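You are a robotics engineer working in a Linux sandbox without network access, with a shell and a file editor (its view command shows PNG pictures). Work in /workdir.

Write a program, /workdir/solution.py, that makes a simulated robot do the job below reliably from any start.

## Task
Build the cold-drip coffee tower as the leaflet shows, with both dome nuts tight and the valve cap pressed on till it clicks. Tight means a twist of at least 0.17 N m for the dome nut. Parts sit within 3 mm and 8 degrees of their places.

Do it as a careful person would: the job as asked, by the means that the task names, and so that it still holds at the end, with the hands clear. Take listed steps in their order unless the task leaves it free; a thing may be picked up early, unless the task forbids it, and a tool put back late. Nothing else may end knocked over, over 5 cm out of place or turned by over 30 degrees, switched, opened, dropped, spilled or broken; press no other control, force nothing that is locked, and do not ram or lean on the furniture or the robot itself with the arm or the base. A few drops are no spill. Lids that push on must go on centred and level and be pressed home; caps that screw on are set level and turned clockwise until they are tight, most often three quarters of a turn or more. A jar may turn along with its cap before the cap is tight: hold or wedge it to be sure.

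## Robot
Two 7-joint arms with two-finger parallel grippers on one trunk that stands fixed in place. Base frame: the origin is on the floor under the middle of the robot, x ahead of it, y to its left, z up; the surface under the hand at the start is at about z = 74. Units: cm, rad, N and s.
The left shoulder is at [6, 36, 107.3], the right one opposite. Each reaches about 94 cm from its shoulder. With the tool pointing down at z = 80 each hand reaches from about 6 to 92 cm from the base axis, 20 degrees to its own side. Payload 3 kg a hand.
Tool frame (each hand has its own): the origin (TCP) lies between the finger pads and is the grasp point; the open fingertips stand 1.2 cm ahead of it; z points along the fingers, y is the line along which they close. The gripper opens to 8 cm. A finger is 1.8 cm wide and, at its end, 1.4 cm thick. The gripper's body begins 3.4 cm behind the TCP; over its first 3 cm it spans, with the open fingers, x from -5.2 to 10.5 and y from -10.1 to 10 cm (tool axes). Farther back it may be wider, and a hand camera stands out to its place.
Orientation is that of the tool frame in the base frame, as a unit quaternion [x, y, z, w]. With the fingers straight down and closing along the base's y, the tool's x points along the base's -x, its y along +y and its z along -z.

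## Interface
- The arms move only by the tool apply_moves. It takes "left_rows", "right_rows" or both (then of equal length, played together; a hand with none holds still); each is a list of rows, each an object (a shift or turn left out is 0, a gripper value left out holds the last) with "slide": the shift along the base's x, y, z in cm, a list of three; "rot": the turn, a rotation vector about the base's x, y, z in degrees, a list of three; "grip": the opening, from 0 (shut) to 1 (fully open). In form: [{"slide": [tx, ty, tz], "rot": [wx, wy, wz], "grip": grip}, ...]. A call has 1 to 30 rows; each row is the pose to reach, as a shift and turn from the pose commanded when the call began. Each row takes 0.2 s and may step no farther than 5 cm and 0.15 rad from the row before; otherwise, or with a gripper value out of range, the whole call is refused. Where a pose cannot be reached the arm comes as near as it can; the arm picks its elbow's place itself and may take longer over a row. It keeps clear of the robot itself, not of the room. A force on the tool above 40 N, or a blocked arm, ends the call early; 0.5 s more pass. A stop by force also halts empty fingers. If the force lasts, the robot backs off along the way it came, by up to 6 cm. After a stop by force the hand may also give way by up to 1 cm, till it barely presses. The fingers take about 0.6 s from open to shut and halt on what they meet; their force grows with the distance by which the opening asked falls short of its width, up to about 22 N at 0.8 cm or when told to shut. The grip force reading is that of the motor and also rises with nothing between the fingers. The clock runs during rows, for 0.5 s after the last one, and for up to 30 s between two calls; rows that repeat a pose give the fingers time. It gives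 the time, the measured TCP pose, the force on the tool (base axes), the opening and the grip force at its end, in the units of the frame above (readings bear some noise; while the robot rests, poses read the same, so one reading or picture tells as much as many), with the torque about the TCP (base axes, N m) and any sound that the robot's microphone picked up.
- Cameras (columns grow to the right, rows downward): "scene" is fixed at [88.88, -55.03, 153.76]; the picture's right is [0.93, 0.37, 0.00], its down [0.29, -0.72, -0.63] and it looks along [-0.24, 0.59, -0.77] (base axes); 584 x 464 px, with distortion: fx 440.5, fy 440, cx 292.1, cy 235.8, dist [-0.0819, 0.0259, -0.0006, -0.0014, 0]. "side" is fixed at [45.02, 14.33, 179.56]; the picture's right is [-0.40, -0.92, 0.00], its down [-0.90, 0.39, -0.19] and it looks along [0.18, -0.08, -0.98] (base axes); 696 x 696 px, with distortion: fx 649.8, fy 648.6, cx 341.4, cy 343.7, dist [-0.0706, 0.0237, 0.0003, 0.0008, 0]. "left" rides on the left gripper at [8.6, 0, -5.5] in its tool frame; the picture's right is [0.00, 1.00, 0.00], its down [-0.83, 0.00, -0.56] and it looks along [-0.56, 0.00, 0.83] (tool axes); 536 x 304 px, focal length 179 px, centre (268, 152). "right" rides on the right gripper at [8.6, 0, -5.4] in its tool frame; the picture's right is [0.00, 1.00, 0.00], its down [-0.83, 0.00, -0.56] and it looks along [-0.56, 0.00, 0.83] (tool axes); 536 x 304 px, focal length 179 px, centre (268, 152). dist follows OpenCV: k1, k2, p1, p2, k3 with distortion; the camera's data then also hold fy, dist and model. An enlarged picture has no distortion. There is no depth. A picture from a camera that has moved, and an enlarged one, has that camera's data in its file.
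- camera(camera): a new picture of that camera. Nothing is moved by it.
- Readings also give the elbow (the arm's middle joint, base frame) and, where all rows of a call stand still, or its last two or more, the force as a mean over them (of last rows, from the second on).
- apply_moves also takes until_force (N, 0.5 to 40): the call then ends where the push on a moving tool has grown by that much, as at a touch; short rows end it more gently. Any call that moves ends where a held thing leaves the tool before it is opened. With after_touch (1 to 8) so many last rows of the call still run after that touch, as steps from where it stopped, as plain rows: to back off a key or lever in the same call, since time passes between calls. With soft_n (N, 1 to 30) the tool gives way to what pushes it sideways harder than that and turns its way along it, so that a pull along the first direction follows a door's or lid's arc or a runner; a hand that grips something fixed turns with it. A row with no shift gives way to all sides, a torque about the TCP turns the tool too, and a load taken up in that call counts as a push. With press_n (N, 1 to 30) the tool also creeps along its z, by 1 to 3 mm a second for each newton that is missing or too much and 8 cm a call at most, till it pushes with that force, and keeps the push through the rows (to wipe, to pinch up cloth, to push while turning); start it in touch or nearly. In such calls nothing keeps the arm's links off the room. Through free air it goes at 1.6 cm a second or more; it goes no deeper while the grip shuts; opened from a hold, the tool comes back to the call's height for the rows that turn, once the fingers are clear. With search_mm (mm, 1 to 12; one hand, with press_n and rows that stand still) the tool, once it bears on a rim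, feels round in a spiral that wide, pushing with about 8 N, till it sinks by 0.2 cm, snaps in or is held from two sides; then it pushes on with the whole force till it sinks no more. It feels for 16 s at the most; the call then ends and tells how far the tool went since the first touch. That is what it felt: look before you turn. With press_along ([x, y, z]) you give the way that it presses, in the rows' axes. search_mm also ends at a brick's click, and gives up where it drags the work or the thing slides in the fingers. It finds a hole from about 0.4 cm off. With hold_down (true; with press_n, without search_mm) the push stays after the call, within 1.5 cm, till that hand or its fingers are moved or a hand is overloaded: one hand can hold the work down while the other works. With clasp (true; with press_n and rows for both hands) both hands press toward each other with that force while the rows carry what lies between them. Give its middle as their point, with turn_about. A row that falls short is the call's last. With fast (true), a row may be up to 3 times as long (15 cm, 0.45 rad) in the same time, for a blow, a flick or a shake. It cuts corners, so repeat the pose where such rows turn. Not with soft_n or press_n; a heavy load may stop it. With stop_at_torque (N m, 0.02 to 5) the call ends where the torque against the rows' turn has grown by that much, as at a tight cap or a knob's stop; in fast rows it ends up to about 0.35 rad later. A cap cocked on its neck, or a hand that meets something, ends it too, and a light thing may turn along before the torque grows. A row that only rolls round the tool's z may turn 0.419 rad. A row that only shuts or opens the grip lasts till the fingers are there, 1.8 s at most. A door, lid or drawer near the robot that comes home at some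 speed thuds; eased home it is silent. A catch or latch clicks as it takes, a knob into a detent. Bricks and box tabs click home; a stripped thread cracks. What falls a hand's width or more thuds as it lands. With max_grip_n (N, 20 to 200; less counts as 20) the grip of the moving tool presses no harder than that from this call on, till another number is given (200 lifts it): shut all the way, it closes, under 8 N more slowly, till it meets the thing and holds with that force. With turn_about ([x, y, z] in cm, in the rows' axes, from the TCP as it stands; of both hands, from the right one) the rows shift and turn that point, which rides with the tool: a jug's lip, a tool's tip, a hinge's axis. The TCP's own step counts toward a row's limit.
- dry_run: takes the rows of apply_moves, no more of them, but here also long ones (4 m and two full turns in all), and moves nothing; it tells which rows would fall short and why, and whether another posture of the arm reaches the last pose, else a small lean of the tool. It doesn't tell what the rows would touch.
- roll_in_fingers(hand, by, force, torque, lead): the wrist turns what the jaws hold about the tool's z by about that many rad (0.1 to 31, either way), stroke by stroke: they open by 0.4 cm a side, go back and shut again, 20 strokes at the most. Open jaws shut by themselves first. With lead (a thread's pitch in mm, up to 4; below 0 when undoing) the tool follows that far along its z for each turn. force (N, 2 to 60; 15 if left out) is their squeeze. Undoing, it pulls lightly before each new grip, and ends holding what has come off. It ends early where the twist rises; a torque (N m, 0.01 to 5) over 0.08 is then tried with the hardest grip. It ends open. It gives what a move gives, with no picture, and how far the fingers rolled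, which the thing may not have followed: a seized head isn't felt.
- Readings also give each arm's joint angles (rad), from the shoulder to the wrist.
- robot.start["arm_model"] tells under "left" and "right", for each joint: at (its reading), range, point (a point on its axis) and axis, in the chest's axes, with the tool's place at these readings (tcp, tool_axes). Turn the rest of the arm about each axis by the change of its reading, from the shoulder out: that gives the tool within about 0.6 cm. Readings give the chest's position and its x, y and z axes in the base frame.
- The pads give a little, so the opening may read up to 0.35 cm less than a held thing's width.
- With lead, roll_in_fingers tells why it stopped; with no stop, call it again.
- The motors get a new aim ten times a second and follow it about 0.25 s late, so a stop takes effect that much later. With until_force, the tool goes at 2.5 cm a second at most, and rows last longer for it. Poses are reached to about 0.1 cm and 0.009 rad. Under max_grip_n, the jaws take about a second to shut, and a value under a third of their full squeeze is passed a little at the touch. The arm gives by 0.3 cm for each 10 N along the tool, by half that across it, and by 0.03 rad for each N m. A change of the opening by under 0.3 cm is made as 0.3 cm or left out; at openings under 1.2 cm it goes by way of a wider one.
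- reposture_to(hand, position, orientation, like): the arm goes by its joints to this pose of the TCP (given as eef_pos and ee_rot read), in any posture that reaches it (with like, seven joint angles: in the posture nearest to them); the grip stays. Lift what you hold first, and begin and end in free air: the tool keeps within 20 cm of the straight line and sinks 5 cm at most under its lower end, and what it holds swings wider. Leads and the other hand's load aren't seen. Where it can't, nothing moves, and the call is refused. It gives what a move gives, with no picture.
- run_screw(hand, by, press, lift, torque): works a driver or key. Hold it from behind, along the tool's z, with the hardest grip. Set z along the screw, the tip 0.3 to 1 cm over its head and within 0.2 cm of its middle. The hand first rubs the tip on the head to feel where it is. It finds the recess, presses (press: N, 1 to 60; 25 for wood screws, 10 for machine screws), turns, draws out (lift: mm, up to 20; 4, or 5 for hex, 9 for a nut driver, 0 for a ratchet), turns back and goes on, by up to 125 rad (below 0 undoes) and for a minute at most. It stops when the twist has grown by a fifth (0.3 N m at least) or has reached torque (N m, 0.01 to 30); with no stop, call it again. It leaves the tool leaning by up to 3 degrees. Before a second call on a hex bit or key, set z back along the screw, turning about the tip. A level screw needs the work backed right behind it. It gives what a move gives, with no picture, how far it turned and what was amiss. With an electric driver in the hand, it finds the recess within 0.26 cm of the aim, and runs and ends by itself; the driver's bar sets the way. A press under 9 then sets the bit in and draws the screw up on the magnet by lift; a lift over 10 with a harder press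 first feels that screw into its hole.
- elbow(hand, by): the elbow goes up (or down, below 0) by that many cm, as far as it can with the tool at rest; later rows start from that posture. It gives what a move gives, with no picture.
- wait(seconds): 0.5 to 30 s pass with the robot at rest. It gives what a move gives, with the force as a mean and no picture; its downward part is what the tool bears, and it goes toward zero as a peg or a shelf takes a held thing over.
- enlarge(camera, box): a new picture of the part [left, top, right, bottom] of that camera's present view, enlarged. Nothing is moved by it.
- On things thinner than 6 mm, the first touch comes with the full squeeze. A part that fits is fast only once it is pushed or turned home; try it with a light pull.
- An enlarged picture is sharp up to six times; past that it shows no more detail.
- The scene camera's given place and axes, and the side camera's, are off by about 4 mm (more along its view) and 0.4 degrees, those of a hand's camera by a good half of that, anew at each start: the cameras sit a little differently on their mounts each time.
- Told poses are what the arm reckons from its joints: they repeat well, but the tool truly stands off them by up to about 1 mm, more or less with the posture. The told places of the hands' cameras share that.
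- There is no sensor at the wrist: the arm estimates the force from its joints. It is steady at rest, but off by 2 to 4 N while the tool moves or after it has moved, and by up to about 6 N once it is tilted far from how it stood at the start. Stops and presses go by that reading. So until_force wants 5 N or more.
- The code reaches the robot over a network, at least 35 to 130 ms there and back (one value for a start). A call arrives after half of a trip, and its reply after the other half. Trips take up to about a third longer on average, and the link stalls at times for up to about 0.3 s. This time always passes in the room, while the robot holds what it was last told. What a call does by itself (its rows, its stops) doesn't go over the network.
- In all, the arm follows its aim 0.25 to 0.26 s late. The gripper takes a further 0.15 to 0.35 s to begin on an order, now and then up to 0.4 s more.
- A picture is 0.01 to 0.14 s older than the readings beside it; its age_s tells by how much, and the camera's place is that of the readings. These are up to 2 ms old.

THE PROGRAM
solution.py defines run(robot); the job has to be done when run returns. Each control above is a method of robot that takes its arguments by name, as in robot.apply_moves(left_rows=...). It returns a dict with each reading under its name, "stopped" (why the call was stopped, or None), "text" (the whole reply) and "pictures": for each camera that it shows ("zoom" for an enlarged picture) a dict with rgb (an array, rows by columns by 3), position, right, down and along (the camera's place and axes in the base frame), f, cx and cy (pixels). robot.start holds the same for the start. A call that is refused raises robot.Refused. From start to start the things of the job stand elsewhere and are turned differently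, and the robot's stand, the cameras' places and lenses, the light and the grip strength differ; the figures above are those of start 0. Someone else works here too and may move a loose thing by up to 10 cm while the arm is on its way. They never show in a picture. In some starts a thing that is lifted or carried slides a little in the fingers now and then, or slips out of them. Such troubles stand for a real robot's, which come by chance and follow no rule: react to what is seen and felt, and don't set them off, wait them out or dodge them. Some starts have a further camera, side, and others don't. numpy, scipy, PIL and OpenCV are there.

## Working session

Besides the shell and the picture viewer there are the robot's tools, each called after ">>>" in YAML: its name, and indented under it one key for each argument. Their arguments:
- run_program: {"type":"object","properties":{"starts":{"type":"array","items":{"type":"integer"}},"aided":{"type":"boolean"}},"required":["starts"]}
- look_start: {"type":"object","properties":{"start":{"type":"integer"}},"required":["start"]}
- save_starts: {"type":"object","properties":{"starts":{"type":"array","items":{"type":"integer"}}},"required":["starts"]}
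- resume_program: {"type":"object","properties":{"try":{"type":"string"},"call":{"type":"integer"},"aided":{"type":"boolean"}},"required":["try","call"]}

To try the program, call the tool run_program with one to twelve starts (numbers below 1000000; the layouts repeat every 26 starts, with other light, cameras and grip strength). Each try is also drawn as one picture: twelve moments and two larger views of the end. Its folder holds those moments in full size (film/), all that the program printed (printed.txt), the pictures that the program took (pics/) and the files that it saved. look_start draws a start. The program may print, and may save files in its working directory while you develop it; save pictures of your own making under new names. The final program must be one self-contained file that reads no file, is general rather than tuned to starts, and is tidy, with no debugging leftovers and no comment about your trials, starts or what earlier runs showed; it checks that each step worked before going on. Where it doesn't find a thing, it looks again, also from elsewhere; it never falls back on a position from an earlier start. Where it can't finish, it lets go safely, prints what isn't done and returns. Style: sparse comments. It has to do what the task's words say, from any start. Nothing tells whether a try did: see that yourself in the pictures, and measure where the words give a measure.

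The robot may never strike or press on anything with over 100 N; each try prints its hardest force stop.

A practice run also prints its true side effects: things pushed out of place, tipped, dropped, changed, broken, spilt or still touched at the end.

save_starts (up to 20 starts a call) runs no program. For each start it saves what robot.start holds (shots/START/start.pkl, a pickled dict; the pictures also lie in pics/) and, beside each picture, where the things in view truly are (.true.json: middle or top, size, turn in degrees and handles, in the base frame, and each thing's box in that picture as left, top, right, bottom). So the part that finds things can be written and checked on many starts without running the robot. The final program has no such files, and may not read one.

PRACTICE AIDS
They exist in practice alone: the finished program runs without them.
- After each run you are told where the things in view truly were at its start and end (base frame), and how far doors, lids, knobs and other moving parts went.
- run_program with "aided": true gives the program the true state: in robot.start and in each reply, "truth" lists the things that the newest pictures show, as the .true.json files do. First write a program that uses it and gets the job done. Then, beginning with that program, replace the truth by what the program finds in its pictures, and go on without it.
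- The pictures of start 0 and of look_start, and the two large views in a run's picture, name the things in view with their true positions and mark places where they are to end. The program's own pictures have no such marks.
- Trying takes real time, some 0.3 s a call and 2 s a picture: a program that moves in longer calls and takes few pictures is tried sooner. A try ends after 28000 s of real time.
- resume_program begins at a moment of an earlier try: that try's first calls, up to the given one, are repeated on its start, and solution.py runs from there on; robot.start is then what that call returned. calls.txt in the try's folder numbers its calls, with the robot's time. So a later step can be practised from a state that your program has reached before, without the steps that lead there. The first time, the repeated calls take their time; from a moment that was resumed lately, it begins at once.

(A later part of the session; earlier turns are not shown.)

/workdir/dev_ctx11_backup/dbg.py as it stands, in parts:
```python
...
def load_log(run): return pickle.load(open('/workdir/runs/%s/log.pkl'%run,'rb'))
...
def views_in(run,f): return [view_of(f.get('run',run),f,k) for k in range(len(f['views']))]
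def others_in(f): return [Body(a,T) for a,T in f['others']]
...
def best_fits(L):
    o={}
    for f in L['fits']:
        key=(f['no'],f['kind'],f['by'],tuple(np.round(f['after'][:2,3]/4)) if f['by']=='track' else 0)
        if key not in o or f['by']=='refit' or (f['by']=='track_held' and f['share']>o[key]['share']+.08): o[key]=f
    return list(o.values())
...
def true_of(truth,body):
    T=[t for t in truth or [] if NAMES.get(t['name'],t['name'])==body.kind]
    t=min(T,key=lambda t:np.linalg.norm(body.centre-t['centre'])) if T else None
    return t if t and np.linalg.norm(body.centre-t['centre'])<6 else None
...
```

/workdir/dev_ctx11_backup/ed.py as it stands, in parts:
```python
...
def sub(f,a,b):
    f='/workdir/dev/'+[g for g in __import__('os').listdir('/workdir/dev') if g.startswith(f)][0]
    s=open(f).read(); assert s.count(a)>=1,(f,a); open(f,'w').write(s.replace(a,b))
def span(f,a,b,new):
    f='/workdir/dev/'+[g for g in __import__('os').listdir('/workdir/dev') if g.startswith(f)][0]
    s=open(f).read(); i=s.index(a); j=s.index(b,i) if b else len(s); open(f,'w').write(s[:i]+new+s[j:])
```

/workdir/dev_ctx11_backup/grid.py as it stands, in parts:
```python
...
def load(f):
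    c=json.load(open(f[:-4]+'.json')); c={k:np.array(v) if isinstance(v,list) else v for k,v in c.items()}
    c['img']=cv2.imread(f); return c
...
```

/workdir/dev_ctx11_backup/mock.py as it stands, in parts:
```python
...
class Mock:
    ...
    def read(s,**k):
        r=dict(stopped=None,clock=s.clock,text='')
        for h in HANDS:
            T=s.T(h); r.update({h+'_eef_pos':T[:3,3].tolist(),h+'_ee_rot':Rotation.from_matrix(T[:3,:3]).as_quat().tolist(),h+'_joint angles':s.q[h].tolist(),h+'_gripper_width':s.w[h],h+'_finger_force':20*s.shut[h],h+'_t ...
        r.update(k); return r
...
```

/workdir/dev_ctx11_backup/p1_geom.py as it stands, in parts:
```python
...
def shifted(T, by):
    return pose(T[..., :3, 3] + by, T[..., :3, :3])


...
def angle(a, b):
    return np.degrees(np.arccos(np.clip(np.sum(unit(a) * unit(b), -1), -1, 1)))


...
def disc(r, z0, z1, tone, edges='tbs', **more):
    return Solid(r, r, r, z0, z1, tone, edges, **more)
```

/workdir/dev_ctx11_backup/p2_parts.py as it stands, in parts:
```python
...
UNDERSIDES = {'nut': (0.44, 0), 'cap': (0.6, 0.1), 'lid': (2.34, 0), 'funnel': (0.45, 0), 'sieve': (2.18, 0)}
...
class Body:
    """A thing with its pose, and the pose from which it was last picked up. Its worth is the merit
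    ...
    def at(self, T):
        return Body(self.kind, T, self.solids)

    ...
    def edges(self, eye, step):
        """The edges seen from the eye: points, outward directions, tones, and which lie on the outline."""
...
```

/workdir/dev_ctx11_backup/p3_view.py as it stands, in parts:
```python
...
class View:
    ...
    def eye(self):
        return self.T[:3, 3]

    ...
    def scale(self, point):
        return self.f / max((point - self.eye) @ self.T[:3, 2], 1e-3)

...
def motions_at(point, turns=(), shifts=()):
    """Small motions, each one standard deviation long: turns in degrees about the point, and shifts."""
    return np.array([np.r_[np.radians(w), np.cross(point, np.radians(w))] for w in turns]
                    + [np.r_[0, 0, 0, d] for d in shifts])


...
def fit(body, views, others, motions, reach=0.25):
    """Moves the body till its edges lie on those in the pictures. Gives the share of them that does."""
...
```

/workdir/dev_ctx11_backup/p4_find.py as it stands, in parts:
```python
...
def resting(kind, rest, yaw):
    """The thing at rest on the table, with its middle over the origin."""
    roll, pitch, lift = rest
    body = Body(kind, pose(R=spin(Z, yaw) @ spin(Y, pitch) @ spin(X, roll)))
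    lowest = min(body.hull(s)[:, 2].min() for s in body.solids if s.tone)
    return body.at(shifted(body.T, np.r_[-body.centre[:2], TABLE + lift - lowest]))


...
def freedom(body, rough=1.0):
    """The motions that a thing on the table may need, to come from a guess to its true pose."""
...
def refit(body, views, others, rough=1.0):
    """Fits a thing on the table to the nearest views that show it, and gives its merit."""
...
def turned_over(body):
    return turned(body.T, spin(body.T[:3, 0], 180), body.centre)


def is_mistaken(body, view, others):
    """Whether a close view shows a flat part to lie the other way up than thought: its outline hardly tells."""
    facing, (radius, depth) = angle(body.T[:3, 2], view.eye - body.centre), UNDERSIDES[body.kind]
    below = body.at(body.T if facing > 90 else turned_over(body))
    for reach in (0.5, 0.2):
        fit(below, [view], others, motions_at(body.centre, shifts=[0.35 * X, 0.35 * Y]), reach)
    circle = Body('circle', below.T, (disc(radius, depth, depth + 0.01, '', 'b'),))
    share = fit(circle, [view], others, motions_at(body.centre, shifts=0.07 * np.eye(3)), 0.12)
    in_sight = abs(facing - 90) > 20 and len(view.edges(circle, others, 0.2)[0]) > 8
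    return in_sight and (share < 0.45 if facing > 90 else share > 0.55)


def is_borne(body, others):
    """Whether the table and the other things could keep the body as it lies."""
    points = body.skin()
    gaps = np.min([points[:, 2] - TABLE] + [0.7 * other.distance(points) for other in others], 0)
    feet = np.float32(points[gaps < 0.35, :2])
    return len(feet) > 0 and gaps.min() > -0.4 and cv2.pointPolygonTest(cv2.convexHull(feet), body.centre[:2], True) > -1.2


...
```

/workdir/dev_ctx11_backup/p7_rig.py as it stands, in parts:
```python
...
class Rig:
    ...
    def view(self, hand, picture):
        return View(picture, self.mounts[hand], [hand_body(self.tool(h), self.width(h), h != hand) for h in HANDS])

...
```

```bash
cd /workdir; sed -n 290,298p dev/p9_build.py; cat dev/lib.py dev/dbg.py | head -150; cat dev/tl.sh dev/seg.sh dev/all.sh dev/two.sh; cat dev/ed.py
```

```text
        def seated():
            return abs(self.in_hands()[0].T[2, 3] - end[2, 3] - grip.drop - grip.stand / 2) < 0.35 + grip.stand / 2

        end = self.seat_of(step, end)
        self.travel(hand, over(grip.depth + HOVER))
        self.track_base(hand)
        end = self.aim(hand, step, end)
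        for shift in RETRY_SHIFTS:
            rig.move(hand, over(grip.depth + 1.0), step=1.2)
import glob
for _f in sorted(glob.glob('/workdir/dev/p[0-9]_*.py'))+['/workdir/dev/dbg.py']: exec(compile(open(_f).read(),_f,'exec'))
np.set_printoptions(precision=2,suppress=True,linewidth=170)
import glob,pickle,json,sys,os,time
sys.path.insert(0,'/workdir/dev')
from mont import mont
def load_data(s):
    f=[g for g in glob.glob(f'/workdir/runs/*_start{s}/data.pkl') if int(os.path.basename(os.path.dirname(g))[:3]) in (8,16,17)][0]
    return pickle.load(open(f,'rb'))
NAMES={'tower base':'base','coffee flask':'flask','flask funnel':'funnel','tower shelf':'shelf','brew glass':'glass','filter disc':'filter','drip sieve':'sieve','dome nut':'nut','water tank':'tank','valve needle':'needle','tank lid':'lid'}
def truth(s):
    o={}
    for f in sorted(glob.glob(f'/workdir/shots/{s}/pics/*.true.json')):
        d=json.load(open(f))['things']
        for t in d: o[(t['name'],tuple(t['centre']))]=t
    return list(o.values())
def true_body(t):
    b=Body(NAMES.get(t['name'],t['name'])); b.T=pose(np.array(t['centre'])-Z*b.height/2,spin(Z,t['yaw'])); b.tilt=t['tilt']; return b
def loadpic(f):
    c=json.load(open(f[:-4]+'.json')); c['rgb']=cv2.imread(f)[...,::-1].copy(); return c
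def rgb_of(view):
    g,r,b=np.moveaxis(view.image/LEVELS,2,0); return np.clip(np.exp(np.dstack([g+b/2,g,g+r/2]))-16,0,255).astype(np.uint8)
def overlay(view,bodies,others=(),k=2,img=None,step=0.25,crop=None):
    im=rgb_of(view) if img is None else img
    im=cv2.resize((255*(im/255.)**.75).astype(np.uint8),None,fx=k,fy=k,interpolation=cv2.INTER_CUBIC)
    al=[]
    for b in bodies:
        P,uv,n,tone,o=view.edges(b,[x for x in list(others)+list(bodies) if x is not b],step); al.append(uv)
        for p,oo in zip((uv+.5)*k-.5,o): cv2.circle(im,(int(p[0]*16),int(p[1]*16)),14,(0,255,0) if oo else (255,255,0),-1,cv2.LINE_AA,4)
    if crop is not None and len(np.vstack(al)):
        a=np.vstack(al); lo=np.maximum((a.min(0)-crop)*k,0).astype(int); hi=((a.max(0)+crop)*k).astype(int); im=im[lo[1]:hi[1],lo[0]:hi[0]]
    return np.ascontiguousarray(im)
def fitsize(im,w,h):
    s=min(w/im.shape[1],h/im.shape[0]); return cv2.resize(im,None,fx=s,fy=s,interpolation=cv2.INTER_AREA if s<1 else cv2.INTER_CUBIC)
def cal_of(s,D=None,verbose=False,use=range(6)):
    D=D or load_data(s); M={}
    tb=[true_body(t) for t in D['start']['truth'] if t['name']=='tower base'][0]
    for h in HANDS:
        vs=[View(p) for p in D['log'] if p['hand']==h and p['tag'] in ['cal%d'%k for k in use]]
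        vs+=survey_views(D,{h:np.eye(4) for h in HANDS})[HANDS.index(h)::2]
        b=tb.at(shifted(tb.T,[.3,-.2,0])); M[h],q=calibrate(b,vs,[])
        if verbose:
            res=[]
            for v in vs:
                v.T=v.told@M[h]; c=b.at(b.T.copy()); fit(c,[v],[],motions_at(c.centre,[Z],[X*.3,Y*.3]),.1); res.append(np.linalg.norm(c.centre-b.centre))
            print(s,h[0],'err',b.centre-tb.centre,round(yaw_of(b.T)-yaw_of(tb.T),1),'q %.2f'%q,M[h][:3,3],np.degrees(rotvec(M[h][:3,:3])),np.array(res))
    return M
def survey_views(D,M):
    out=[]
    for k in range(3):
        for h in HANDS:
            wide=[p for p in D['log'] if p['hand']==h and p['tag']=='wide%d'%k][0]
            tiles=[p for p in D['log'] if p['hand']==h and p['tag']=='survey%d'%k]
            out.append(View(mosaic(wide,tiles),M[h]))
    return out
def views_of(s):
    MM=pickle.load(open('/workdir/dev/mounts.pkl','rb')); D=load_data(s); return survey_views(D,MM[s]),D
def truth_now(s,D):
    o={}
    for t in truth(s): o[(t['name'],tuple(np.round(np.array(t['centre'])/3)))]=t
    for t in D['start']['truth']:
        if not any(np.linalg.norm(np.array(t['centre'])-u['centre'])<1.5 and u['name']==t['name'] for u in o.values()): o[(t['name'],len(o))]=t
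    return list(o.values())
def ortho(V,z=74.5,res=.25,box=(30,104,-70,62)):
    xs=np.arange(box[1],box[0],-res); ys=np.arange(box[3],box[2],-res); g=np.dstack([*np.meshgrid(xs,ys,indexing='ij'),np.full((len(xs),len(ys)),z)])
    best=np.full(g.shape[:2],1e9); out=np.zeros(g.shape,np.uint8)
    for v in V:
        uv=v.project(g); d=np.where(v.shows(uv),np.linalg.norm(g-v.eye,axis=2),1e9); m=d<best; best[m]=d[m]; out[m]=sample(rgb_of(v),uv)[m]
    return out
def world_of(s):
    K=[Body(k,T) for k,T in pickle.load(open('/workdir/dev/found%d.pkl'%s,'rb'))]
    r=[b for b in K if b.kind=='full rack'][0]; K.remove(r); K.append(Body('rack',r.T))
    K+=[Body(k,r.T@pose((x,0,z))) for k,x,z in RACKED]
    return K
def describe(t,part):
    P=part.T@t.hold; Q=t.end@t.hold
    return '%s c%.1f lean %d/%d'%(t.hand[0],t.cost,angle(P[:3,2],-Z),angle(Q[:3,2],-Z))
def load_log(run): return pickle.load(open('/workdir/runs/%s/log.pkl'%run,'rb'))
def view_of(run,f,k=0):
    no,mount,screens,hand=f['views'][k]
    v=View(loadpic(zoom_file(run,no)),mount,[hand_body(*a) for a in screens]); v.no=no; v.hand=hand
    if k: v.slack=motions_at(v.eye,shifts=[.15*X,.15*Y,.03*Z])
    return v
def views_in(run,f): return [view_of(f.get('run',run),f,k) for k in range(len(f['views']))]
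def others_in(f): return [Body(a,T) for a,T in f['others']]
def show_fits(run,F,k=1,cols=4,crop=None,which='after',raw=False,size=None,only=None):
    ims=[]
    for f in F:
      for v in views_in(run,f)[only or slice(None)]:
        im=overlay(v,[Body(f['kind'],f[which])],others_in(f),k=k,crop=crop,step=(100 if raw else .25) )
        if size: im=fitsize(im,*size)
        cv2.putText(im,'%d %s %s %d'%(f['no'],f['by'][:9],f['kind'],100*f['share']),(3,14),0,.45,(255,255,255),1,cv2.LINE_AA); ims.append(im)
    mont(ims,'/workdir/v/a.png',cols)
def best_fits(L):
    o={}
    for f in L['fits']:
        key=(f['no'],f['kind'],f['by'],tuple(np.round(f['after'][:2,3]/4)) if f['by']=='track' else 0)
        if key not in o or f['by']=='refit' or (f['by']=='track_held' and f['share']>o[key]['share']+.08): o[key]=f
    return list(o.values())
@cache
def zoom_files(run):
    nos=[int(l.split()[0]) for l in open('/workdir/runs/%s/calls.txt'%run) if 'enlarge' in l]
    fs=sorted(glob.glob('/workdir/runs/%s/pics/*_zoom.png'%run),key=lambda f:int(os.path.basename(f).split('_')[0]))
    return dict(zip(nos[::-1],fs[::-1]))
def zoom_file(run,no): return zoom_files(run)[no]
def true_of(truth,body):
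    T=[t for t in truth or [] if NAMES.get(t['name'],t['name'])==body.kind]
    t=min(T,key=lambda t:np.linalg.norm(body.centre-t['centre'])) if T else None
    return t if t and np.linalg.norm(body.centre-t['centre'])<6 else None
def run_survey(run):
    """raw panoramas and calibration zooms by hand"""
    files=sorted(glob.glob('/workdir/runs/%s/pics/*.png'%run),key=lambda f:int(os.path.basename(f).split('_')[0]))
    files=[f for f in files if not os.path.basename(f).startswith('000')][2:]
    wide={h:[] for h in HANDS}
    for k in range(8):
        P=[loadpic(f) for f in files[5*k:5*k+5]]; wide[HANDS[k%2]].append(View(mosaic(P[0],P[1:])))
    return wide,dict(left=[View(loadpic(f)) for f in files[40:47]],right=[View(loadpic(f)) for f in files[47:54]])
def builder_of(run,step,n=0):
    S=[s for s in load_log(run)['states'] if len(s['tower'])-1==step][n]
    B=Builder.__new__(Builder); B.rig=Rig.__new__(Rig); B.rig.arms={h:Arm(S['start'],h) for h in HANDS}
    B.tower,B.loose,B.fixtures=([Body(k,T) for k,T in S[x]] for x in ('tower','loose','fixtures')); B.clutter=S['clutter']; B.held={}; B.missing=S['missing']; B.area=np.float32(S['area']); B.tried=[]
    return B
def ideal(s,step):
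    D=load_data(s); K=world_of(s)
    B=Builder.__new__(Builder); B.rig=Rig.__new__(Rig); B.rig.arms={h:Arm(D['start'],h) for h in HANDS}; B.clutter=np.load('/workdir/v/clutter%d.npy'%s); B.held={}
    B.tower=[K[0]]; B.tower+=[B.place_of(k) for k in range(step)]; B.fixtures=[b for b in K[1:] if b.kind not in GRIPS]; B.loose=[b for b in K if b.kind in GRIPS]
    for k in range(step): B.loose.remove([b for b in B.loose if b.kind==STEPS[k][0]][0])
    return B
def why(B,part,h,n=6):
    H=holds_of(part.kind)[0].reshape(-1,4,4); T=part.T@H; a=B.rig.arms[h]; g=GRIPS[part.kind]; balls=hand_balls(g.width+g.gap)
    q=a.posture(T); e=a.ease(T,q); ok=np.flatnonzero((e>0)&(Scene([]).clearance(carry(T,balls[:,:3]),balls[:,3])>.2)); print(h,'reachable',len(ok))
    O=B.bodies(part); G=np.array([np.minimum(Scene([o]).clearance(carry(T[ok],balls[:,:3]),balls[:,3]+0)+9*0,Scene([o]).clearance(*a.balls(q[ok]))) for o in O])
    for k in np.argsort(-G.min(0))[:n]: print('  lean %d pitch %d gap %.1f %s ease %.2f'%(angle(T[ok[k],:3,2],-Z),angle(H[ok[k],:3,2],-Z),G[:,k].min(),O[G[:,k].argmin()].kind,e[ok[k]]),T[ok[k],:3,0])
def panoramas(run,first,mounts,screens=None):
    """the eight panoramas taken after that call: left ones, then right ones"""
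    files=sorted(glob.glob('/workdir/runs/%s/pics/*.png'%run),key=lambda f:int(os.path.basename(f).split('_')[0]))
    cams=[int(l.split()[0]) for l in open('/workdir/runs/%s/calls.txt'%run) if 'camera' in l and int(l.split()[0])>first][:8]
    out={h:[] for h in HANDS}
    for k,c in enumerate(cams):
        i=files.index(zoom_file(run,c+1)); P=[loadpic(f) for f in files[i-1:i+4]]; h=HANDS[k%2]
        sc=[hand_body(*a) for a in screens[4*(k%2)+k//2]] if screens else ()
        out[h].append(View(mosaic(P[0],P[1:]),mounts[h],sc))
    return out['left']+out['right']
def drop_groups(runs=None):
    for run in runs or sorted(os.path.basename(r) for r in glob.glob('/workdir/runs/023_*')):
        M=load_log(run)['states'][0]['mounts']
        for n,g in enumerate(pickle.load(open('/workdir/runs/%s/drops.pkl'%run,'rb'))):
            yield run,n,g,(lambda run=run,g=g,M=M:panoramas(run,g['first'],M,g['screens']))
def before_of(run):
    S=load_log(run)['states'][0]
# timeline of troubles: tl.sh RUN [width]
grep -E 'DROP|TROUBLE|BUG|Error' runs/$1/printed.txt | grep -v 'injected slip' | sed -E "s/',\) .*//; s/ [0-9]+s\]/]/; s/TROUBLE \('/ ! /; s/DROP ([a-z ]+) \[.*\] \[(.*)\]/DROP \1/; s/is found to bring the//; s/ to its place//" | cut -c1-${2:-70} | tr '\n' ' '; echo
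# seg.sh RUN FROM TO [width]
awk -v a=$2 -v b=$3 '{ if (match($0,/^\[[0-9]+/)) n=substr($0,2,RLENGTH-1)+0; if (n>=a && n<=b) print }' runs/$1/printed.txt | grep -v -E "\['hardest press" | grep -v -E 'recheck|search rest|^Trouble|^ *$|track_base' | sed -E 's/ [0-9]+s\]/]/; s/ +/ /g; s/\[ /[/g; s/, /,/g' | cut -c1-${4:-170}
export OMP_NUM_THREADS=1 OPENBLAS_NUM_THREADS=1; (python3 dev/$1.py 0 1 2 3 4 5 6 7 8 9 > v/o1.txt 2>&1 &  python3 dev/$1.py 10 11 12 13 14 15 16 17 18 19 > v/o2.txt 2>&1; wait); cat v/o1.txt v/o2.txt | head -c 12000
(python3 /workdir/dev/$1.py 0 $2 $3 $4 > /workdir/v/o0 2>&1 & python3 /workdir/dev/$1.py 1 $2 $3 $4 > /workdir/v/o1 2>&1; wait); sort /workdir/v/o0 /workdir/v/o1
import re
def sub(f,a,b):
    f='/workdir/dev/'+[g for g in __import__('os').listdir('/workdir/dev') if g.startswith(f)][0]
    s=open(f).read(); assert s.count(a)>=1,(f,a); open(f,'w').write(s.replace(a,b))
def span(f,a,b,new):
    f='/workdir/dev/'+[g for g in __import__('os').listdir('/workdir/dev') if g.startswith(f)][0]
    s=open(f).read(); i=s.index(a); j=s.index(b,i) if b else len(s); open(f,'w').write(s[:i]+new+s[j:])
```

```bash
cd /workdir; sh dev/tl.sh 033_start17 | cut -c1-1500; sh dev/seg.sh 033_start17 1205 1420 190 | head -60
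```

```text
[512]  ! stopped in row 7 (left hand): the held thing left the tool; t [890]  ! the sieve lies the other way up [946]  ! the sieve lies the other way up [1001]  ! the sieve lies the other way up [1227]  ! stopped in row 8 (right hand): the held thing left the tool; [1286]  ! stopped in row 19 (right hand): the force on the tool passed [1349]  ! the shelf is no longer where it was [1460]  ! the shelf is no longer where it was [1573]  ! the shelf is no longer where it was [1635]  ! the shelf is no longer where it was 
[1205] refit shelf v2 merit 1.19 share 0.67 moved [0.08 -0.09 -0.03] ERR [0.04 -0.08 0.01] tilt 0.1/0 yaw 0.5
[1209] feel 10 met False left [0.05 0. -0.07] F [-1.2,0.0,-1.3]
[1216] held shelf shares [([66],66,9)] slid(tool) [-0.01 -0. -0.02] swung [-0.07 0.05 0. ] w 5.52 v2 ERR [0.03 -0.13 0.05] tilt 0.1/0 yaw -0.5
[1220] held shelf shares [([60],60,9)] slid(tool) [0.14 0. 0.42] swung [-0.25 0.11 -0. ] w 5.52 v2 ERR [0.02 -0.07 -0.02] tilt 0.3/0 yaw 0.4
[1223] held shelf shares [([54],54,9)] slid(tool) [0.02 0. -0.02] swung [0.18 0.19 0. ] w 5.52 v2 ERR [-0.01 -0.04 -0.05] tilt 0.5/1 yaw 0.3
[1227] apply_moves ['stopped in row 8 (right hand): the held thing left the tool; the commanded pose is now the measured one']
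[1227] TROUBLE ('stopped in row 8 (right hand): the held thing left the tool; the commanded pose is now the measured one',) do_step>set_on>insert>feel>play
[1279] search shelf [(0.54,[88.6,-53.8,76.0],4),(0.53,[89.8,-54.0,75.4],11)]
[1279] search shelf fallen [(0.4,[89.2,9.6,81.6],49),(0.39,[89.1,9.6,81.7],49)]
[1279] search shelf fallen [(0.48,[86.3,-19.5,77.7],53),(0.47,[86.3,-19.5,77.7],53)]
[1279] search lid [(0.76,[57.9,14.0,74.8],0),(0.4,[83.4,-53.9,74.8],0)]
[1279] search lid fallen [(1.11,[57.9,14.1,74.8],0),(1.05,[57.9,14.1,74.8],179)]
[1281] lean frame v2 share 0.53 moved [-0. -0.08 0.02] turn [0.01 0.06 -0.01] 
[1281] lean no [52,26,22,24,20] ERR [-0.02 0.02 -0.08] tilt 0.4/0 yaw 0.1
[1281] awkward [('shelf',6.7),('nut',6.2),('tank',6.3)]
[1281] STEP 10 shelf real 1566
[1285] track upper post v2 share 0.38 moved [0.01 0.02 0. ] turn [-0.11 -0.03 0.76] ERR [-0.01 -0.02 -0.08] tilt 0.2/0 yaw 2.6
[1285] track upper post v2 share 0.43 moved [-0.04 -0.03 0. ] turn [0.01 -0.19 0.17] ERR [-0.08 -0.13 -0.08] tilt 0.4/0 yaw -0.0
[1285] pick shelf [88.64 -53.79 76.03] tilt 4 right cost 6.7 lean 21/20 hold [-3. 0. 2.] to [76.23 6.51 98.92]
[1286] apply_moves ['stopped in row 19 (right hand): the force on the tool passed its limit at 44 N (the readings are from after the stop); the commanded pose is now the measured on']
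[1286] TROUBLE ('stopped in row 19 (right hand): the force on the tool passed its limit at 44 N (the readings are from after the stop); the commanded pose is now the measured one',) set_on>p
[1339] search lid [(0.68,[57.9,14.1,74.8],0),(0.41,[83.7,-54.7,74.8],0)]
[1339] search lid fallen [(1.11,[58.0,14.1,74.8],0),(1.1,[58.0,14.1,74.8],0)]
[1339] search shelf [(0.42,[87.8,-54.7,76.0],8),(0.36,[88.8,-54.9,75.6],6)]
[1339] search shelf fallen [(0.54,[85.2,-53.4,78.9],30),(0.54,[85.3,-53.4,78.9],30)]
[1339] search shelf fallen [(0.65,[70.7,-37.4,84.2],85),(0.6,[70.7,-37.5,82.8],85)]
[1341] lean frame v2 share 0.53 moved [-0.05 -0.07 -0. ] turn [0.01 0.06 -0.02] 
[1341] lean no [52,26,22,24,19] ERR [-0.03 0.02 -0.08] tilt 0.4/0 yaw 0.1
[1341] awkward [('shelf',10.4),('nut',6.2),('tank',6.3)]
[1341] STEP 10 shelf real 1682
[1345] track upper post v2 share 0.37 moved [0.02 0.07 -0. ] turn [-0.63 -0.15 0.48] ERR [0.02 0.26 -0.08] tilt 0.5/0 yaw 3.0
[1345] track upper post v2 share 0.44 moved [0.02 -0.05 -0. ] turn [0.19 0.13 0.08] ERR [-0.07 0.04 -0.08] tilt 0.6/0 yaw -0.0
[1345] pick shelf [70.74 -37.38 84.16] tilt 85 right cost 10.4 lean 80/20 hold [-6. 0. 1.45] to [76.22 6.51 98.92]
[1349] refit shelf v2 merit 0.24 share 0.15 moved [-0.34 0.24 0.05] 
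[1349] TROUBLE ('the shelf is no longer where it was',) build>carry_on>do_step>set_on>pick>grasp
[1401] search nut [(0.8,[57.1,0.1,74.9],0),(0.61,[66.0,51.9,74.9],0)]
[1401] search nut fallen [(0.88,[57.1,0.1,74.9],0),(0.86,[57.3,0.1,74.9],0)]
[1401] search nut fallen [(0.88,[57.1,0.1,74.9],0),(0.88,[57.0,-0.0,74.9],0)]
[1401] search lid [(0.72,[57.9,13.9,74.8],0),(0.47,[77.3,49.1,74.8],0)]
[1401] search lid fallen [(1.12,[57.9,14.1,74.8],0),(1.02,[57.9,14.1,74.8],179)]
[1401] search shelf [(0.45,[89.6,-54.7,75.0],4),(0.41,[89.3,-54.7,75.5],13)]
[1401] search shelf fallen [(0.45,[62.6,-40.0,83.3],78),(0.43,[62.5,-39.8,82.5],78)]
[1401] search shelf fallen [(0.44,[59.8,-39.9,82.9],78),(0.44,[59.8,-39.9,83.0],78)]
```

```bash
cd /workdir; sh dev/seg.sh 033_start17 870 1010 170 | head -70
```

```text
[870] held filter shares [([63],63,9)] slid(tool) [-0.03 0. 0.01] swung [-0.09 -0.65 -0. ] w 1.23 v2 ERR [-0.12 0.02 -0.1 ] tilt 0.7/0
[875] held filter shares [([55],55,9)] slid(tool) [-0.02 0. 0.02] swung [-0.01 0.85 -0. ] w 1.23 v2 ERR [-0.03 0.02 -0.11] tilt 0.8/1
[875] track glass v2 share 0.46 moved [0.01 0.01 0. ] turn [-0.05 -0.33 -0. ] ERR [-0.12 -0.01 -0.08] tilt 0.0/0
[878] held filter shares [([27],45,9)] slid(tool) [0.04 0. 0. ] swung [0.05 -0.31 -0. ] w 1.23 v2 ERR [-0.09 -0.03 -0.06] tilt 0.3/0
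[878] track glass v2 share 0.45 moved [-0.01 0.04 0. ] turn [0.2 -0.19 0. ] ERR [-0.13 0.04 -0.08] tilt 0.3/0
[882] feel 8 met False left [-0.05 0.05 0.05] F [1.0,0.2,0.1]
[886] inspect filter v2 share 0.46 moved [-0. 0.06 0.03] turn [0.48 0.44 0. ] ERR [-0.15 0.08 -0.09] tilt 0.6/0
[887] STEP 7 sieve real 1101
[887] pick sieve [54.87 6.08 74.73] tilt 0 left cost 1.2 lean 0/0 hold [0. 0. 1.55] to [76.13 6.53 94.12]
[890] refit sieve v2 merit 0.96 share 0.31 moved [-0.19 0.25 0. ] ERR [-0.32 0.33 0.03] tilt 0.0/180
[890] TROUBLE ('the sieve lies the other way up',) build>carry_on>do_step>set_on>pick>grasp
[943] search lid [(0.75,[57.9,14.0,74.8],0),(0.41,[83.4,-53.9,74.8],0)]
[943] search lid fallen [(1.1,[57.9,14.1,74.8],0),(1.04,[57.9,14.1,74.8],179)]
[943] awkward [('sieve',inf),('upper post',6.1),('shelf',7.9),('nut',6.2),('tank',6.3)]
[943] pick sieve [54.68 6.33 74.73] tilt 179 left cost 2.5 lean 0/0 hold [0. 0. 0.13] to [54.68 6.33 75.46]
[946] refit sieve v2 merit 1.26 share 0.69 moved [0.24 -0.27 0. ] ERR [-0.08 0.06 0.03] tilt 180.0/180
[946] TROUBLE ('the sieve lies the other way up',) run>_flips>build>carry_on>stage>hand_over>pick>grasp
[998] search upper post [(0.66,[82.0,-24.7,81.0],0),(0.36,[37.2,-38.5,81.0],0)]
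[998] search upper post fallen [(0.58,[81.3,-23.9,80.8],17),(0.58,[81.3,-23.9,80.8],17)]
[998] search lid [(0.68,[57.9,14.1,74.8],0),(0.44,[83.6,-53.9,74.8],0)]
[998] search lid fallen [(1.09,[58.0,14.1,74.8],0),(1.03,[57.9,14.1,74.8],0)]
[998] awkward [('upper post',6.2),('shelf',7.9),('nut',6.2),('tank',6.3)]
[998] STEP 7 sieve real 1214
[998] pick sieve [54.92 6.06 74.73] tilt 0 right cost 2.6 lean 10/10 hold [0. 0. 1.85] to [76.13 6.53 94.12]
[1001] refit sieve v2 merit 0.88 share 0.31 moved [-0.15 -0.39 0. ] ERR [-0.23 -0.32 0.03] tilt 0.0/180
[1001] TROUBLE ('the sieve lies the other way up',) build>carry_on>do_step>set_on>pick>grasp
```

```bash
cd /workdir; cat dev/t24.py; cat dev/x_both.py | head -60; cat dev/t8.py
```

```text
"""which-way-up test on logged close-ups"""
exec(open('/workdir/dev/lib.py').read())
KINDS=('nut','cap','lid','funnel','sieve')
def cases():
    for run in sorted(os.path.basename(r) for r in glob.glob('/workdir/runs/0*') if os.path.exists(r+'/log.pkl') and int(os.path.basename(r)[:3])>=22):
        try: L=load_log(run)
        except Exception: continue
        for f in best_fits(L):
            if f['by']=='refit' and f['kind'] in KINDS and f['share']>.35 and abs(f['after'][2,2])>.9 and f['after'][2,3]<77 and f['views'][0][0]:
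                flipped=f['after'][2,2]<0 or (run.startswith('031') and f['no']>840)
                try: V=views_in(run,f)
                except Exception: continue
                if V[0].scale(f['after'][:3,3])>15: yield run,f,V,flipped
if __name__=='__main__':
  R={'nut':(.28,.32,.36,.44),'cap':(.56,.6,.64,.72),'lid':(2.28,2.34,2.4,2.5),'funnel':(1.68,1.75,1.82,1.92),'sieve':(1.96,2.02,2.08,2.18)}; out=[]
  for run,f,V,flipped in cases():
    b=Body(f['kind'],f['after']); up=b.at(shifted(resting(b.kind,(0,0,0),0).T,b.centre*(1,1,0)))
    refit(up,V,others_in(f),.7); S=[]
    for r in R[b.kind]:
        ring=Body('ring',pose(up.centre*(1,1,0)+(TABLE+b.height)*Z),(disc(r,-.1,0,'','t'),))
        S.append(fit(ring,V[:1],others_in(f),motions_at(ring.centre,shifts=[.2*X,.2*Y]),.3))
    out.append((b.kind,flipped,S,run,f['no']))
  pickle.dump(out,open('/workdir/v/t24.pkl','wb'))
  for k in KINDS:
    P,N=(np.array([o[2] for o in out if o[0]==k and o[1]==fl]) for fl in (True,False))
    print(k,R[k],len(P),len(N)); print('  pos min',P.min(0),'q10',np.quantile(P,.1,axis=0),'med',np.median(P,0)); print('  neg max',N.max(0),'q90',np.quantile(N,.9,axis=0),'med',np.median(N,0))

def _upset(self, part):
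    """turns a part upside-down by a hand-over and puts it down on a free spot"""
    arms, scene = self.rig.arms, Scene(self.bodies(part), clutter=self.clutter)
    H, own, tiers = holds_of(part.kind); source = Site(arms, part, scene)
    good = np.flatnonzero(tiers == 0)[:1]; firsts = []
    for h in HANDS:
        c = source.ratings(h, good)[0][0]; firsts.append(Transfer(c.min(), h, 0, H[0, c.argmin()], part.T))
    for first in sorted(firsts, key=lambda w: w.cost):
        if not np.isfinite(first.cost): continue
        g = first.hand
        P = np.array([pose(p, spin(X, -90 * arms[g].side) @ spin(Z, r)) for p in product((52, 62), (0, 14, -14), (90, 100, 112)) for r in range(0, 360, 45)])
        c, q = arms[g].rate(P @ first.hold, scene, 4, 0., BACK_OFF, 2., sight=False); c += P[:, 2, 3] / 30 + np.abs(q - arms[g].home_joints).max(1) / 2
        for k in np.argsort(c)[:4]:
            site = MidAir(arms, part.at(P[k]), scene, g, first.hold)
            for T, _ in list(self.spots(part.kind, scene.bodies, False, ()))[:4]:
                end = shifted(resting(part.kind, (0, 180, 0), 0).T, T[:3, 3] * (1, 1, 0))
                ways = transfers(site, Site(arms, part.at(end), scene), (0, 0, 0, 0))
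                if price(ways) < 9:
                    self.pick(part, first); self.pass_on(site, ways[0]); self.put_down(ways[0].hand, ways[0].end); return True
@_wrap(Builder, 'pass_on')
def _(old, self, site, way):
    _log('  PASS', site.part.kind, site.giver, site.part.centre, 'cost %.1f' % way.cost, way.hold[:3, 3], int(angle(way.hold[:3, 2], -Z)))
    if _FILM: self.rig.call('camera', camera='scene')
    return old(self, site, way)
@_wrap(Builder, 'close_on')
def _(old, self, hand, part):
    try: old(self, hand, part)
    finally:
        if self.held:
            n = self.rig.now; _log('    closed', self.rig.width(hand), n['left_wrist_force'], n['right_wrist_force'])
            if _FILM: self.rig.call('camera', camera='scene'); self.rig.call('camera', camera=hand)
_FILM = False
_build = Builder.build
def _flips(self):
    self.survey(); _dump(self); done = []
    for kind in ('nut', 'cap', 'lid', 'funnel', 'sieve'):
        part = [p for p in self.loose if p.kind == kind][0]
        try:
            if _upset(self, part):
                done.append(part); _log('UPSET', kind, part.centre, part.worth)
                for hand in HANDS if part.radius < 2 else ():
                    for T in vantages(self.rig.arms[hand], part.centre, 13, self.scene(hand), 2):
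                        self.travel(hand, T); refit(part.at(part.T), [self.rig.look(hand, part.skin())], self.bodies(part))
                    self.park(hand)
            else: _log('no upset', kind)
        except Trouble: self.let_go()
    _dump(self)
    for part in done: part.worth = np.inf; part.T = shifted(resting(part.kind, (0, 0, 0), 0).T, part.centre * (1, 1, 0) + (3, 3, 0))
    self.survey(); _dump(self)
    for part in done: _log('FOUND', part.kind, part.centre, int(angle(part.T[:3, 2], Z)), part.worth)
    if _STOP_AT > 0: _build(self)
Builder.build = _flips


@_wrap(Rig, 'play')
def _(old, self, paths, opening=None, **o):
    r = old(self, paths, opening, **o); f = _sys._getframe(2); h = next(iter(paths))
    while f and f.f_code.co_name != 'tighten': f = f.f_back
    if f and opening is None and not f.f_locals['post_held']:
exec(open('/workdir/dev/mock.py').read())
for s in [int(a) for a in sys.argv[1:] if a.isdigit()]:
    ROUTES.clear(); D=load_data(s); K=world_of(s); cf='/workdir/v/clutter%d.npy'%s
    if not os.path.exists(cf): np.save(cf,clutter_map(views_of(s)[0],K))
    C=np.load(cf); M=Mock(D); B=M.b=Builder(M); t=time.time()
    def find(views,B=B,K=K):
        B.tower=[K[0]]; B.loose=[b for b in K if b.kind in GRIPS]; B.fixtures=[b for b in K[1:] if b.kind not in GRIPS]; B.missing=[]
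    B.find=find; B.recheck=lambda v:0; _cm=clutter_map; clutter_map=lambda *a:C
    try: B.build()
    except Stop as e: M.notes.append(str(e))
    except Exception: M.notes.append(traceback.format_exc()[-400:])
    clutter_map=_cm
    print(s,'tower',len(B.tower)-1,'sim %.0f real %.0f'%(M.clock,time.time()-t),' | '.join(n for n in M.notes if n!='R')[-900:],flush=True)
```

```bash
cd /workdir; cat > dev/t25.py <<'E'
"""which-way-up: both hypotheses on logged close-ups"""
exec(open('/workdir/dev/lib.py').read())
KINDS=('nut','cap','lid','funnel','sieve')
def cases(half):
    runs=sorted(os.path.basename(r) for r in glob.glob('/workdir/runs/0*') if os.path.exists(r+'/log.pkl') and int(os.path.basename(r)[:3])>=22)
    for run in runs[half::2]:
        try: L=load_log(run)
        except Exception: continue
        for f in best_fits(L):
            if f['by']=='refit' and f['kind'] in KINDS and f['share']>.2 and abs(f['after'][2,2])>.9 and f['after'][2,3]<77 and f['views'][0][0]:
                b=Body(f['kind'],f['after']); t=true_of(f['truth'],b)
                flipped=t['tilt']>90 if t and np.linalg.norm(b.centre-t['centre'])<1.5 else (f['after'][2,2]<0 or (run.startswith('031') and f['no']>840))
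                try: V=views_in(run,f)
                except Exception: continue
                if V[0].scale(f['after'][:3,3])>15: yield run,f,V,flipped,t is not None
def circle_share(body,view,others):
    facing,(radius,depth)=angle(body.T[:3,2],view.eye-body.centre),UNDERSIDES[body.kind]
    below=body.at(body.T if facing>90 else turned_over(body))
    for reach in (.5,.2): fit(below,[view],others,motions_at(body.centre,shifts=[.35*X,.35*Y]),reach)
    circle=Body('circle',below.T,(disc(radius,depth,depth+.01,'','b'),))
    s=fit(circle,[view],others,motions_at(body.centre,shifts=.07*np.eye(3)),.12)
    return s,len(view.edges(circle,others,.2)[0])
if __name__=='__main__':
  out=[]; half=int(sys.argv[1])
  for run,f,V,flipped,known in cases(half):
    b=Body(f['kind'],f['after']); R=[]
    for pitch in (0,180):
        h=b.at(shifted(resting(b.kind,(0,pitch,0),0).T,b.centre*(1,1,0)))
        m=refit(h,V,others_in(f),.7); s=fit(h.at(h.T),V[:1],others_in(f),freedom(h,.2),.15); R+=[m,s,*circle_share(h,V[0],others_in(f))]
    out.append((b.kind,flipped,R,run,f['no'],known))
  pickle.dump(out,open('/workdir/v/t25_%d.pkl'%half,'wb'))
E
export OMP_NUM_THREADS=1 OPENBLAS_NUM_THREADS=1; time sh dev/two.sh t25; python3 - <<'E'
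import pickle,numpy as np
np.set_printoptions(precision=2,suppress=True,linewidth=170)
out=sum((pickle.load(open('/workdir/v/t25_%d.pkl'%h,'rb')) for h in (0,1)),[])
for k in ('nut','cap','lid','funnel','sieve'):
  for fl in (False,True):
    R=np.array([o[2] for o in out if o[0]==k and o[1]==fl]); F=np.c_[R[:,4]-R[:,0],R[:,5]-R[:,1],R[:,2],R[:,6]]
    print(k,fl,len(R),'min',F.min(0),'q10',np.quantile(F,.1,0),'q90',np.quantile(F,.9,0),'max',F.max(0))
E
```

```text
nut False 131 min [-0.3  -0.53  0.06  0.08] q10 [-0.04 -0.44  0.18  0.18] q90 [ 0.02 -0.24  0.35  0.36] max [0.23 0.25 0.83 0.83]
nut True 43 min [ 0.02 -0.02  0.7   0.69] q10 [0.05 0.09 0.76 0.75] q90 [0.19 0.31 0.93 0.92] max [0.84 0.59 0.98 0.97]
cap False 64 min [-0.01 -0.03  0.02  0.02] q10 [ 0.01 -0.02  0.03  0.03] q90 [0.05 0.04 0.18 0.18] max [0.1  0.05 0.89 0.89]
cap True 48 min [ 0.02 -0.03  0.44  0.44] q10 [ 0.03 -0.    0.84  0.84] q90 [0.06 0.04 0.95 0.95] max [0.07 0.07 0.96 0.96]
lid False 73 min [-0.36 -0.41  0.03  0.03] q10 [-0.17 -0.22  0.14  0.14] q90 [-0.01 -0.    0.28  0.28] max [0.1 0.1 0.3 0.3]
lid True 12 min [0.34 0.17 0.71 0.71] q10 [0.43 0.21 0.73 0.73] q90 [0.81 0.29 0.85 0.85] max [0.85 0.31 0.86 0.86]
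funnel False 65 min [-0.48 -0.59  0.01  0.01] q10 [-0.35 -0.54  0.02  0.02] q90 [-0.09  0.01  0.12  0.13] max [0.08 0.1  0.2  0.16]
funnel True 15 min [0.58 0.35 0.59 0.59] q10 [0.68 0.4  0.63 0.63] q90 [0.92 0.51 0.83 0.83] max [0.93 0.63 0.91 0.91]
sieve False 66 min [-0.11 -0.5   0.03  0.03] q10 [ 0.02 -0.42  0.18  0.18] q90 [ 0.18 -0.07  0.3   0.3 ] max [0.21 0.04 0.36 0.36]
sieve True 20 min [0.38 0.4  0.39 0.39] q10 [0.39 0.43 0.5  0.5 ] q90 [0.58 0.59 0.93 0.93] max [0.65 0.65 0.97 0.97]
real	0m48.885s
user	1m31.089s
sys	0m2.717s
```

```bash
cd /workdir; python3 - <<'E'
exec(open('/workdir/dev/ed.py').read())
span('p4','def is_mistaken','def is_borne','''def is_mistaken(body, view, others):
    """Whether a close view shows a flat part to lie the other way up than thought."""
    facing, (radius, depth) = angle(body.T[:3, 2], view.eye - body.centre), UNDERSIDES[body.kind]
    above, below = [body.at(T) for T in (body.T, turned_over(body))][::1 if facing < 90 else -1]
    for reach in (0.5, 0.2):
        shares = [fit(seen, [view], others, motions_at(body.centre, shifts=[0.35 * X, 0.35 * Y]), reach)
                  for seen in (above, below)]
    circle = Body('circle', below.T, (disc(radius, depth, depth + 0.01, '', 'b'),))
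    underside = shares[1] - shares[0] + fit(circle, [view], others, motions_at(body.centre, (), 0.07 * np.eye(3)), 0.12)
    in_sight = abs(facing - 90) > 20 and len(view.edges(circle, others, 0.2)[0]) > 8
    return in_sight and (underside > 0.6 if facing < 90 else underside < 0.42)


''')
E
cat > dev/t26.py <<'E'
exec(open('/workdir/dev/t25.py').read().split("if __name__")[0])
half=int(sys.argv[1]); n=0
for run,f,V,flipped,known in cases(half):
    b=Body(f['kind'],f['after']); n+=1
    for pitch in (0,180):
        h=b.at(shifted(resting(b.kind,(0,pitch,0),0).T,b.centre*(1,1,0)))
        refit(h,V,others_in(f),.7); says=(pitch==180)!=is_mistaken(h,V[0],others_in(f))
        if says!=flipped: print(b.kind,'label',flipped,'truth' if known else 'guess','start',pitch,run,f['no'])
print('n',n)
E
export OMP_NUM_THREADS=1 OPENBLAS_NUM_THREADS=1; time sh dev/two.sh t26 | head -40
```

```text
cap label False guess start 0 033_start0 1341
cap label False guess start 0 033_start13 1372
cap label False guess start 0 033_start15 2024
cap label False guess start 180 033_start0 1341
cap label False guess start 180 033_start13 1372
cap label False guess start 180 033_start15 2024
cap label True guess start 0 032_start15 196
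funnel label False guess start 180 032_start15 275
funnel label False guess start 180 033_start0 435
funnel label False guess start 180 033_start8 567
funnel label False truth start 180 022_start29 120
funnel label False truth start 180 022_start34 122
funnel label False truth start 180 022_start45 203
funnel label False truth start 180 023_start1 250
funnel label False truth start 180 023_start13 249
funnel label False truth start 180 023_start7 240
funnel label False truth start 180 024_start53 116
funnel label False truth start 180 024_start58 194
funnel label False truth start 180 024_start60 118
funnel label False truth start 180 024_start66 202
funnel label False truth start 180 024_start68 155
funnel label False truth start 180 025_start54 118
funnel label False truth start 180 025_start59 191
funnel label False truth start 180 025_start61 121
funnel label False truth start 180 025_start65 128
funnel label False truth start 180 025_start67 117
funnel label False truth start 180 027_start79 174
funnel label False truth start 180 027_start81 154
funnel label False truth start 180 027_start84 201
funnel label False truth start 180 032_start0 295
funnel label False truth start 180 032_start2 229
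funnel label False truth start 180 033_start0 215
funnel label False truth start 180 033_start0 513
funnel label False truth start 180 033_start13 223
funnel label False truth start 180 033_start13 450
funnel label False truth start 180 033_start13 546
funnel label False truth start 180 033_start15 934
funnel label False truth start 180 033_start15 970
funnel label False truth start 180 033_start17 492
funnel label False truth start 180 033_start17 679
real	0m50.925s
user	1m34.528s
sys	0m3.008s
```

```bash
cd /workdir; cat > dev/t27.py <<'E'
exec(open('/workdir/dev/t25.py').read().split("if __name__")[0])
half=int(sys.argv[1]); n=0
for run,f,V,flipped,known in cases(half):
    b=Body(f['kind'],f['after'])
    if b.kind!='funnel' or flipped: continue
    h=b.at(shifted(resting(b.kind,(0,180,0),0).T,b.centre*(1,1,0))); O=others_in(f); view=V[0]
    m=refit(h,V,O,.7)
    if is_mistaken(h,view,O): continue
    above,below=[h.at(T) for T in (turned_over(h),h.T)]
    for reach in (.5,.2): sh=[fit(s,[view],O,motions_at(h.centre,shifts=[.35*X,.35*Y]),reach) for s in (above,below)]
    c=Body('circle',below.T,(disc(.45,0,.01,'','b'),)); s=fit(c,[view],O,motions_at(h.centre,(),.07*np.eye(3)),.12)
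    print(run,f['no'],'m %.2f'%m,h.centre-b.centre,int(angle(h.T[:3,2],Z)),np.array(sh),'%.2f'%s,len(view.edges(c,O,.2)[0]),int(angle(h.T[:3,2],view.eye-h.centre)))
E
export OMP_NUM_THREADS=1 OPENBLAS_NUM_THREADS=1; sh dev/two.sh t27 | head -12
```

```text
022_start29 120 m 1.37 [-0.03 -0.03  0.79] 179 [0.33 0.77] 0.10 24 143
022_start34 122 m 1.41 [ 0.03 -0.05  0.77] 179 [0.29 0.79] 0.02 24 143
022_start45 203 m 1.43 [0.04 0.01 0.78] 179 [0.28 0.78] 0.15 24 143
023_start1 250 m 1.43 [0.   0.03 0.78] 179 [0.33 0.79] 0.07 24 143
023_start13 249 m 1.36 [-0.04 -0.04  0.76] 179 [0.28 0.75] 0.12 24 142
023_start7 240 m 1.38 [ 0.01 -0.02  0.81] 179 [0.25 0.77] 0.02 24 143
024_start53 116 m 1.43 [ 0.02 -0.    0.81] 179 [0.28 0.79] 0.07 24 142
024_start58 194 m 1.39 [-0.01  0.01  0.82] 179 [0.28 0.78] 0.06 24 143
024_start60 118 m 1.39 [0.02 0.02 0.79] 179 [0.3  0.76] 0.08 24 142
024_start66 202 m 1.37 [-0.04  0.02  0.79] 179 [0.38 0.76] 0.09 24 132
024_start68 155 m 1.35 [-0.06  0.01  0.75] 179 [0.28 0.71] 0.02 24 143
025_start54 118 m 1.42 [ 0.05 -0.    0.75] 179 [0.29 0.75] 0.06 24 143
```

```bash
cd /workdir; python3 - <<'E'
exec(open('/workdir/dev/ed.py').read())
sub('p4','''    underside = shares[1] - shares[0] + fit(circle, [view], others, motions_at(body.centre, (), 0.07 * np.eye(3)), 0.12)
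''','''    underside = fit(circle, [view], others, motions_at(body.centre, shifts=0.07 * np.eye(3)), 0.12)
    underside += 0.45 * (shares[1] - shares[0])
''')
sub('p4','(underside > 0.6 if facing < 90 else underside < 0.42)','(underside > 0.55 if facing < 90 else underside < 0.44)')
E
export OMP_NUM_THREADS=1 OPENBLAS_NUM_THREADS=1; sh dev/two.sh t26 | head -20
```

```text
cap label False guess start 0 033_start0 1341
cap label False guess start 0 033_start13 1372
cap label False guess start 0 033_start15 2024
cap label False guess start 180 033_start0 1341
cap label False guess start 180 033_start13 1372
cap label False guess start 180 033_start15 2024
cap label True guess start 0 032_start15 196
cap label True guess start 180 032_start15 196
n 263
n 274
nut label False guess start 0 033_start15 527
nut label False guess start 0 033_start15 652
nut label False guess start 180 033_start15 527
nut label False guess start 180 033_start15 652
```

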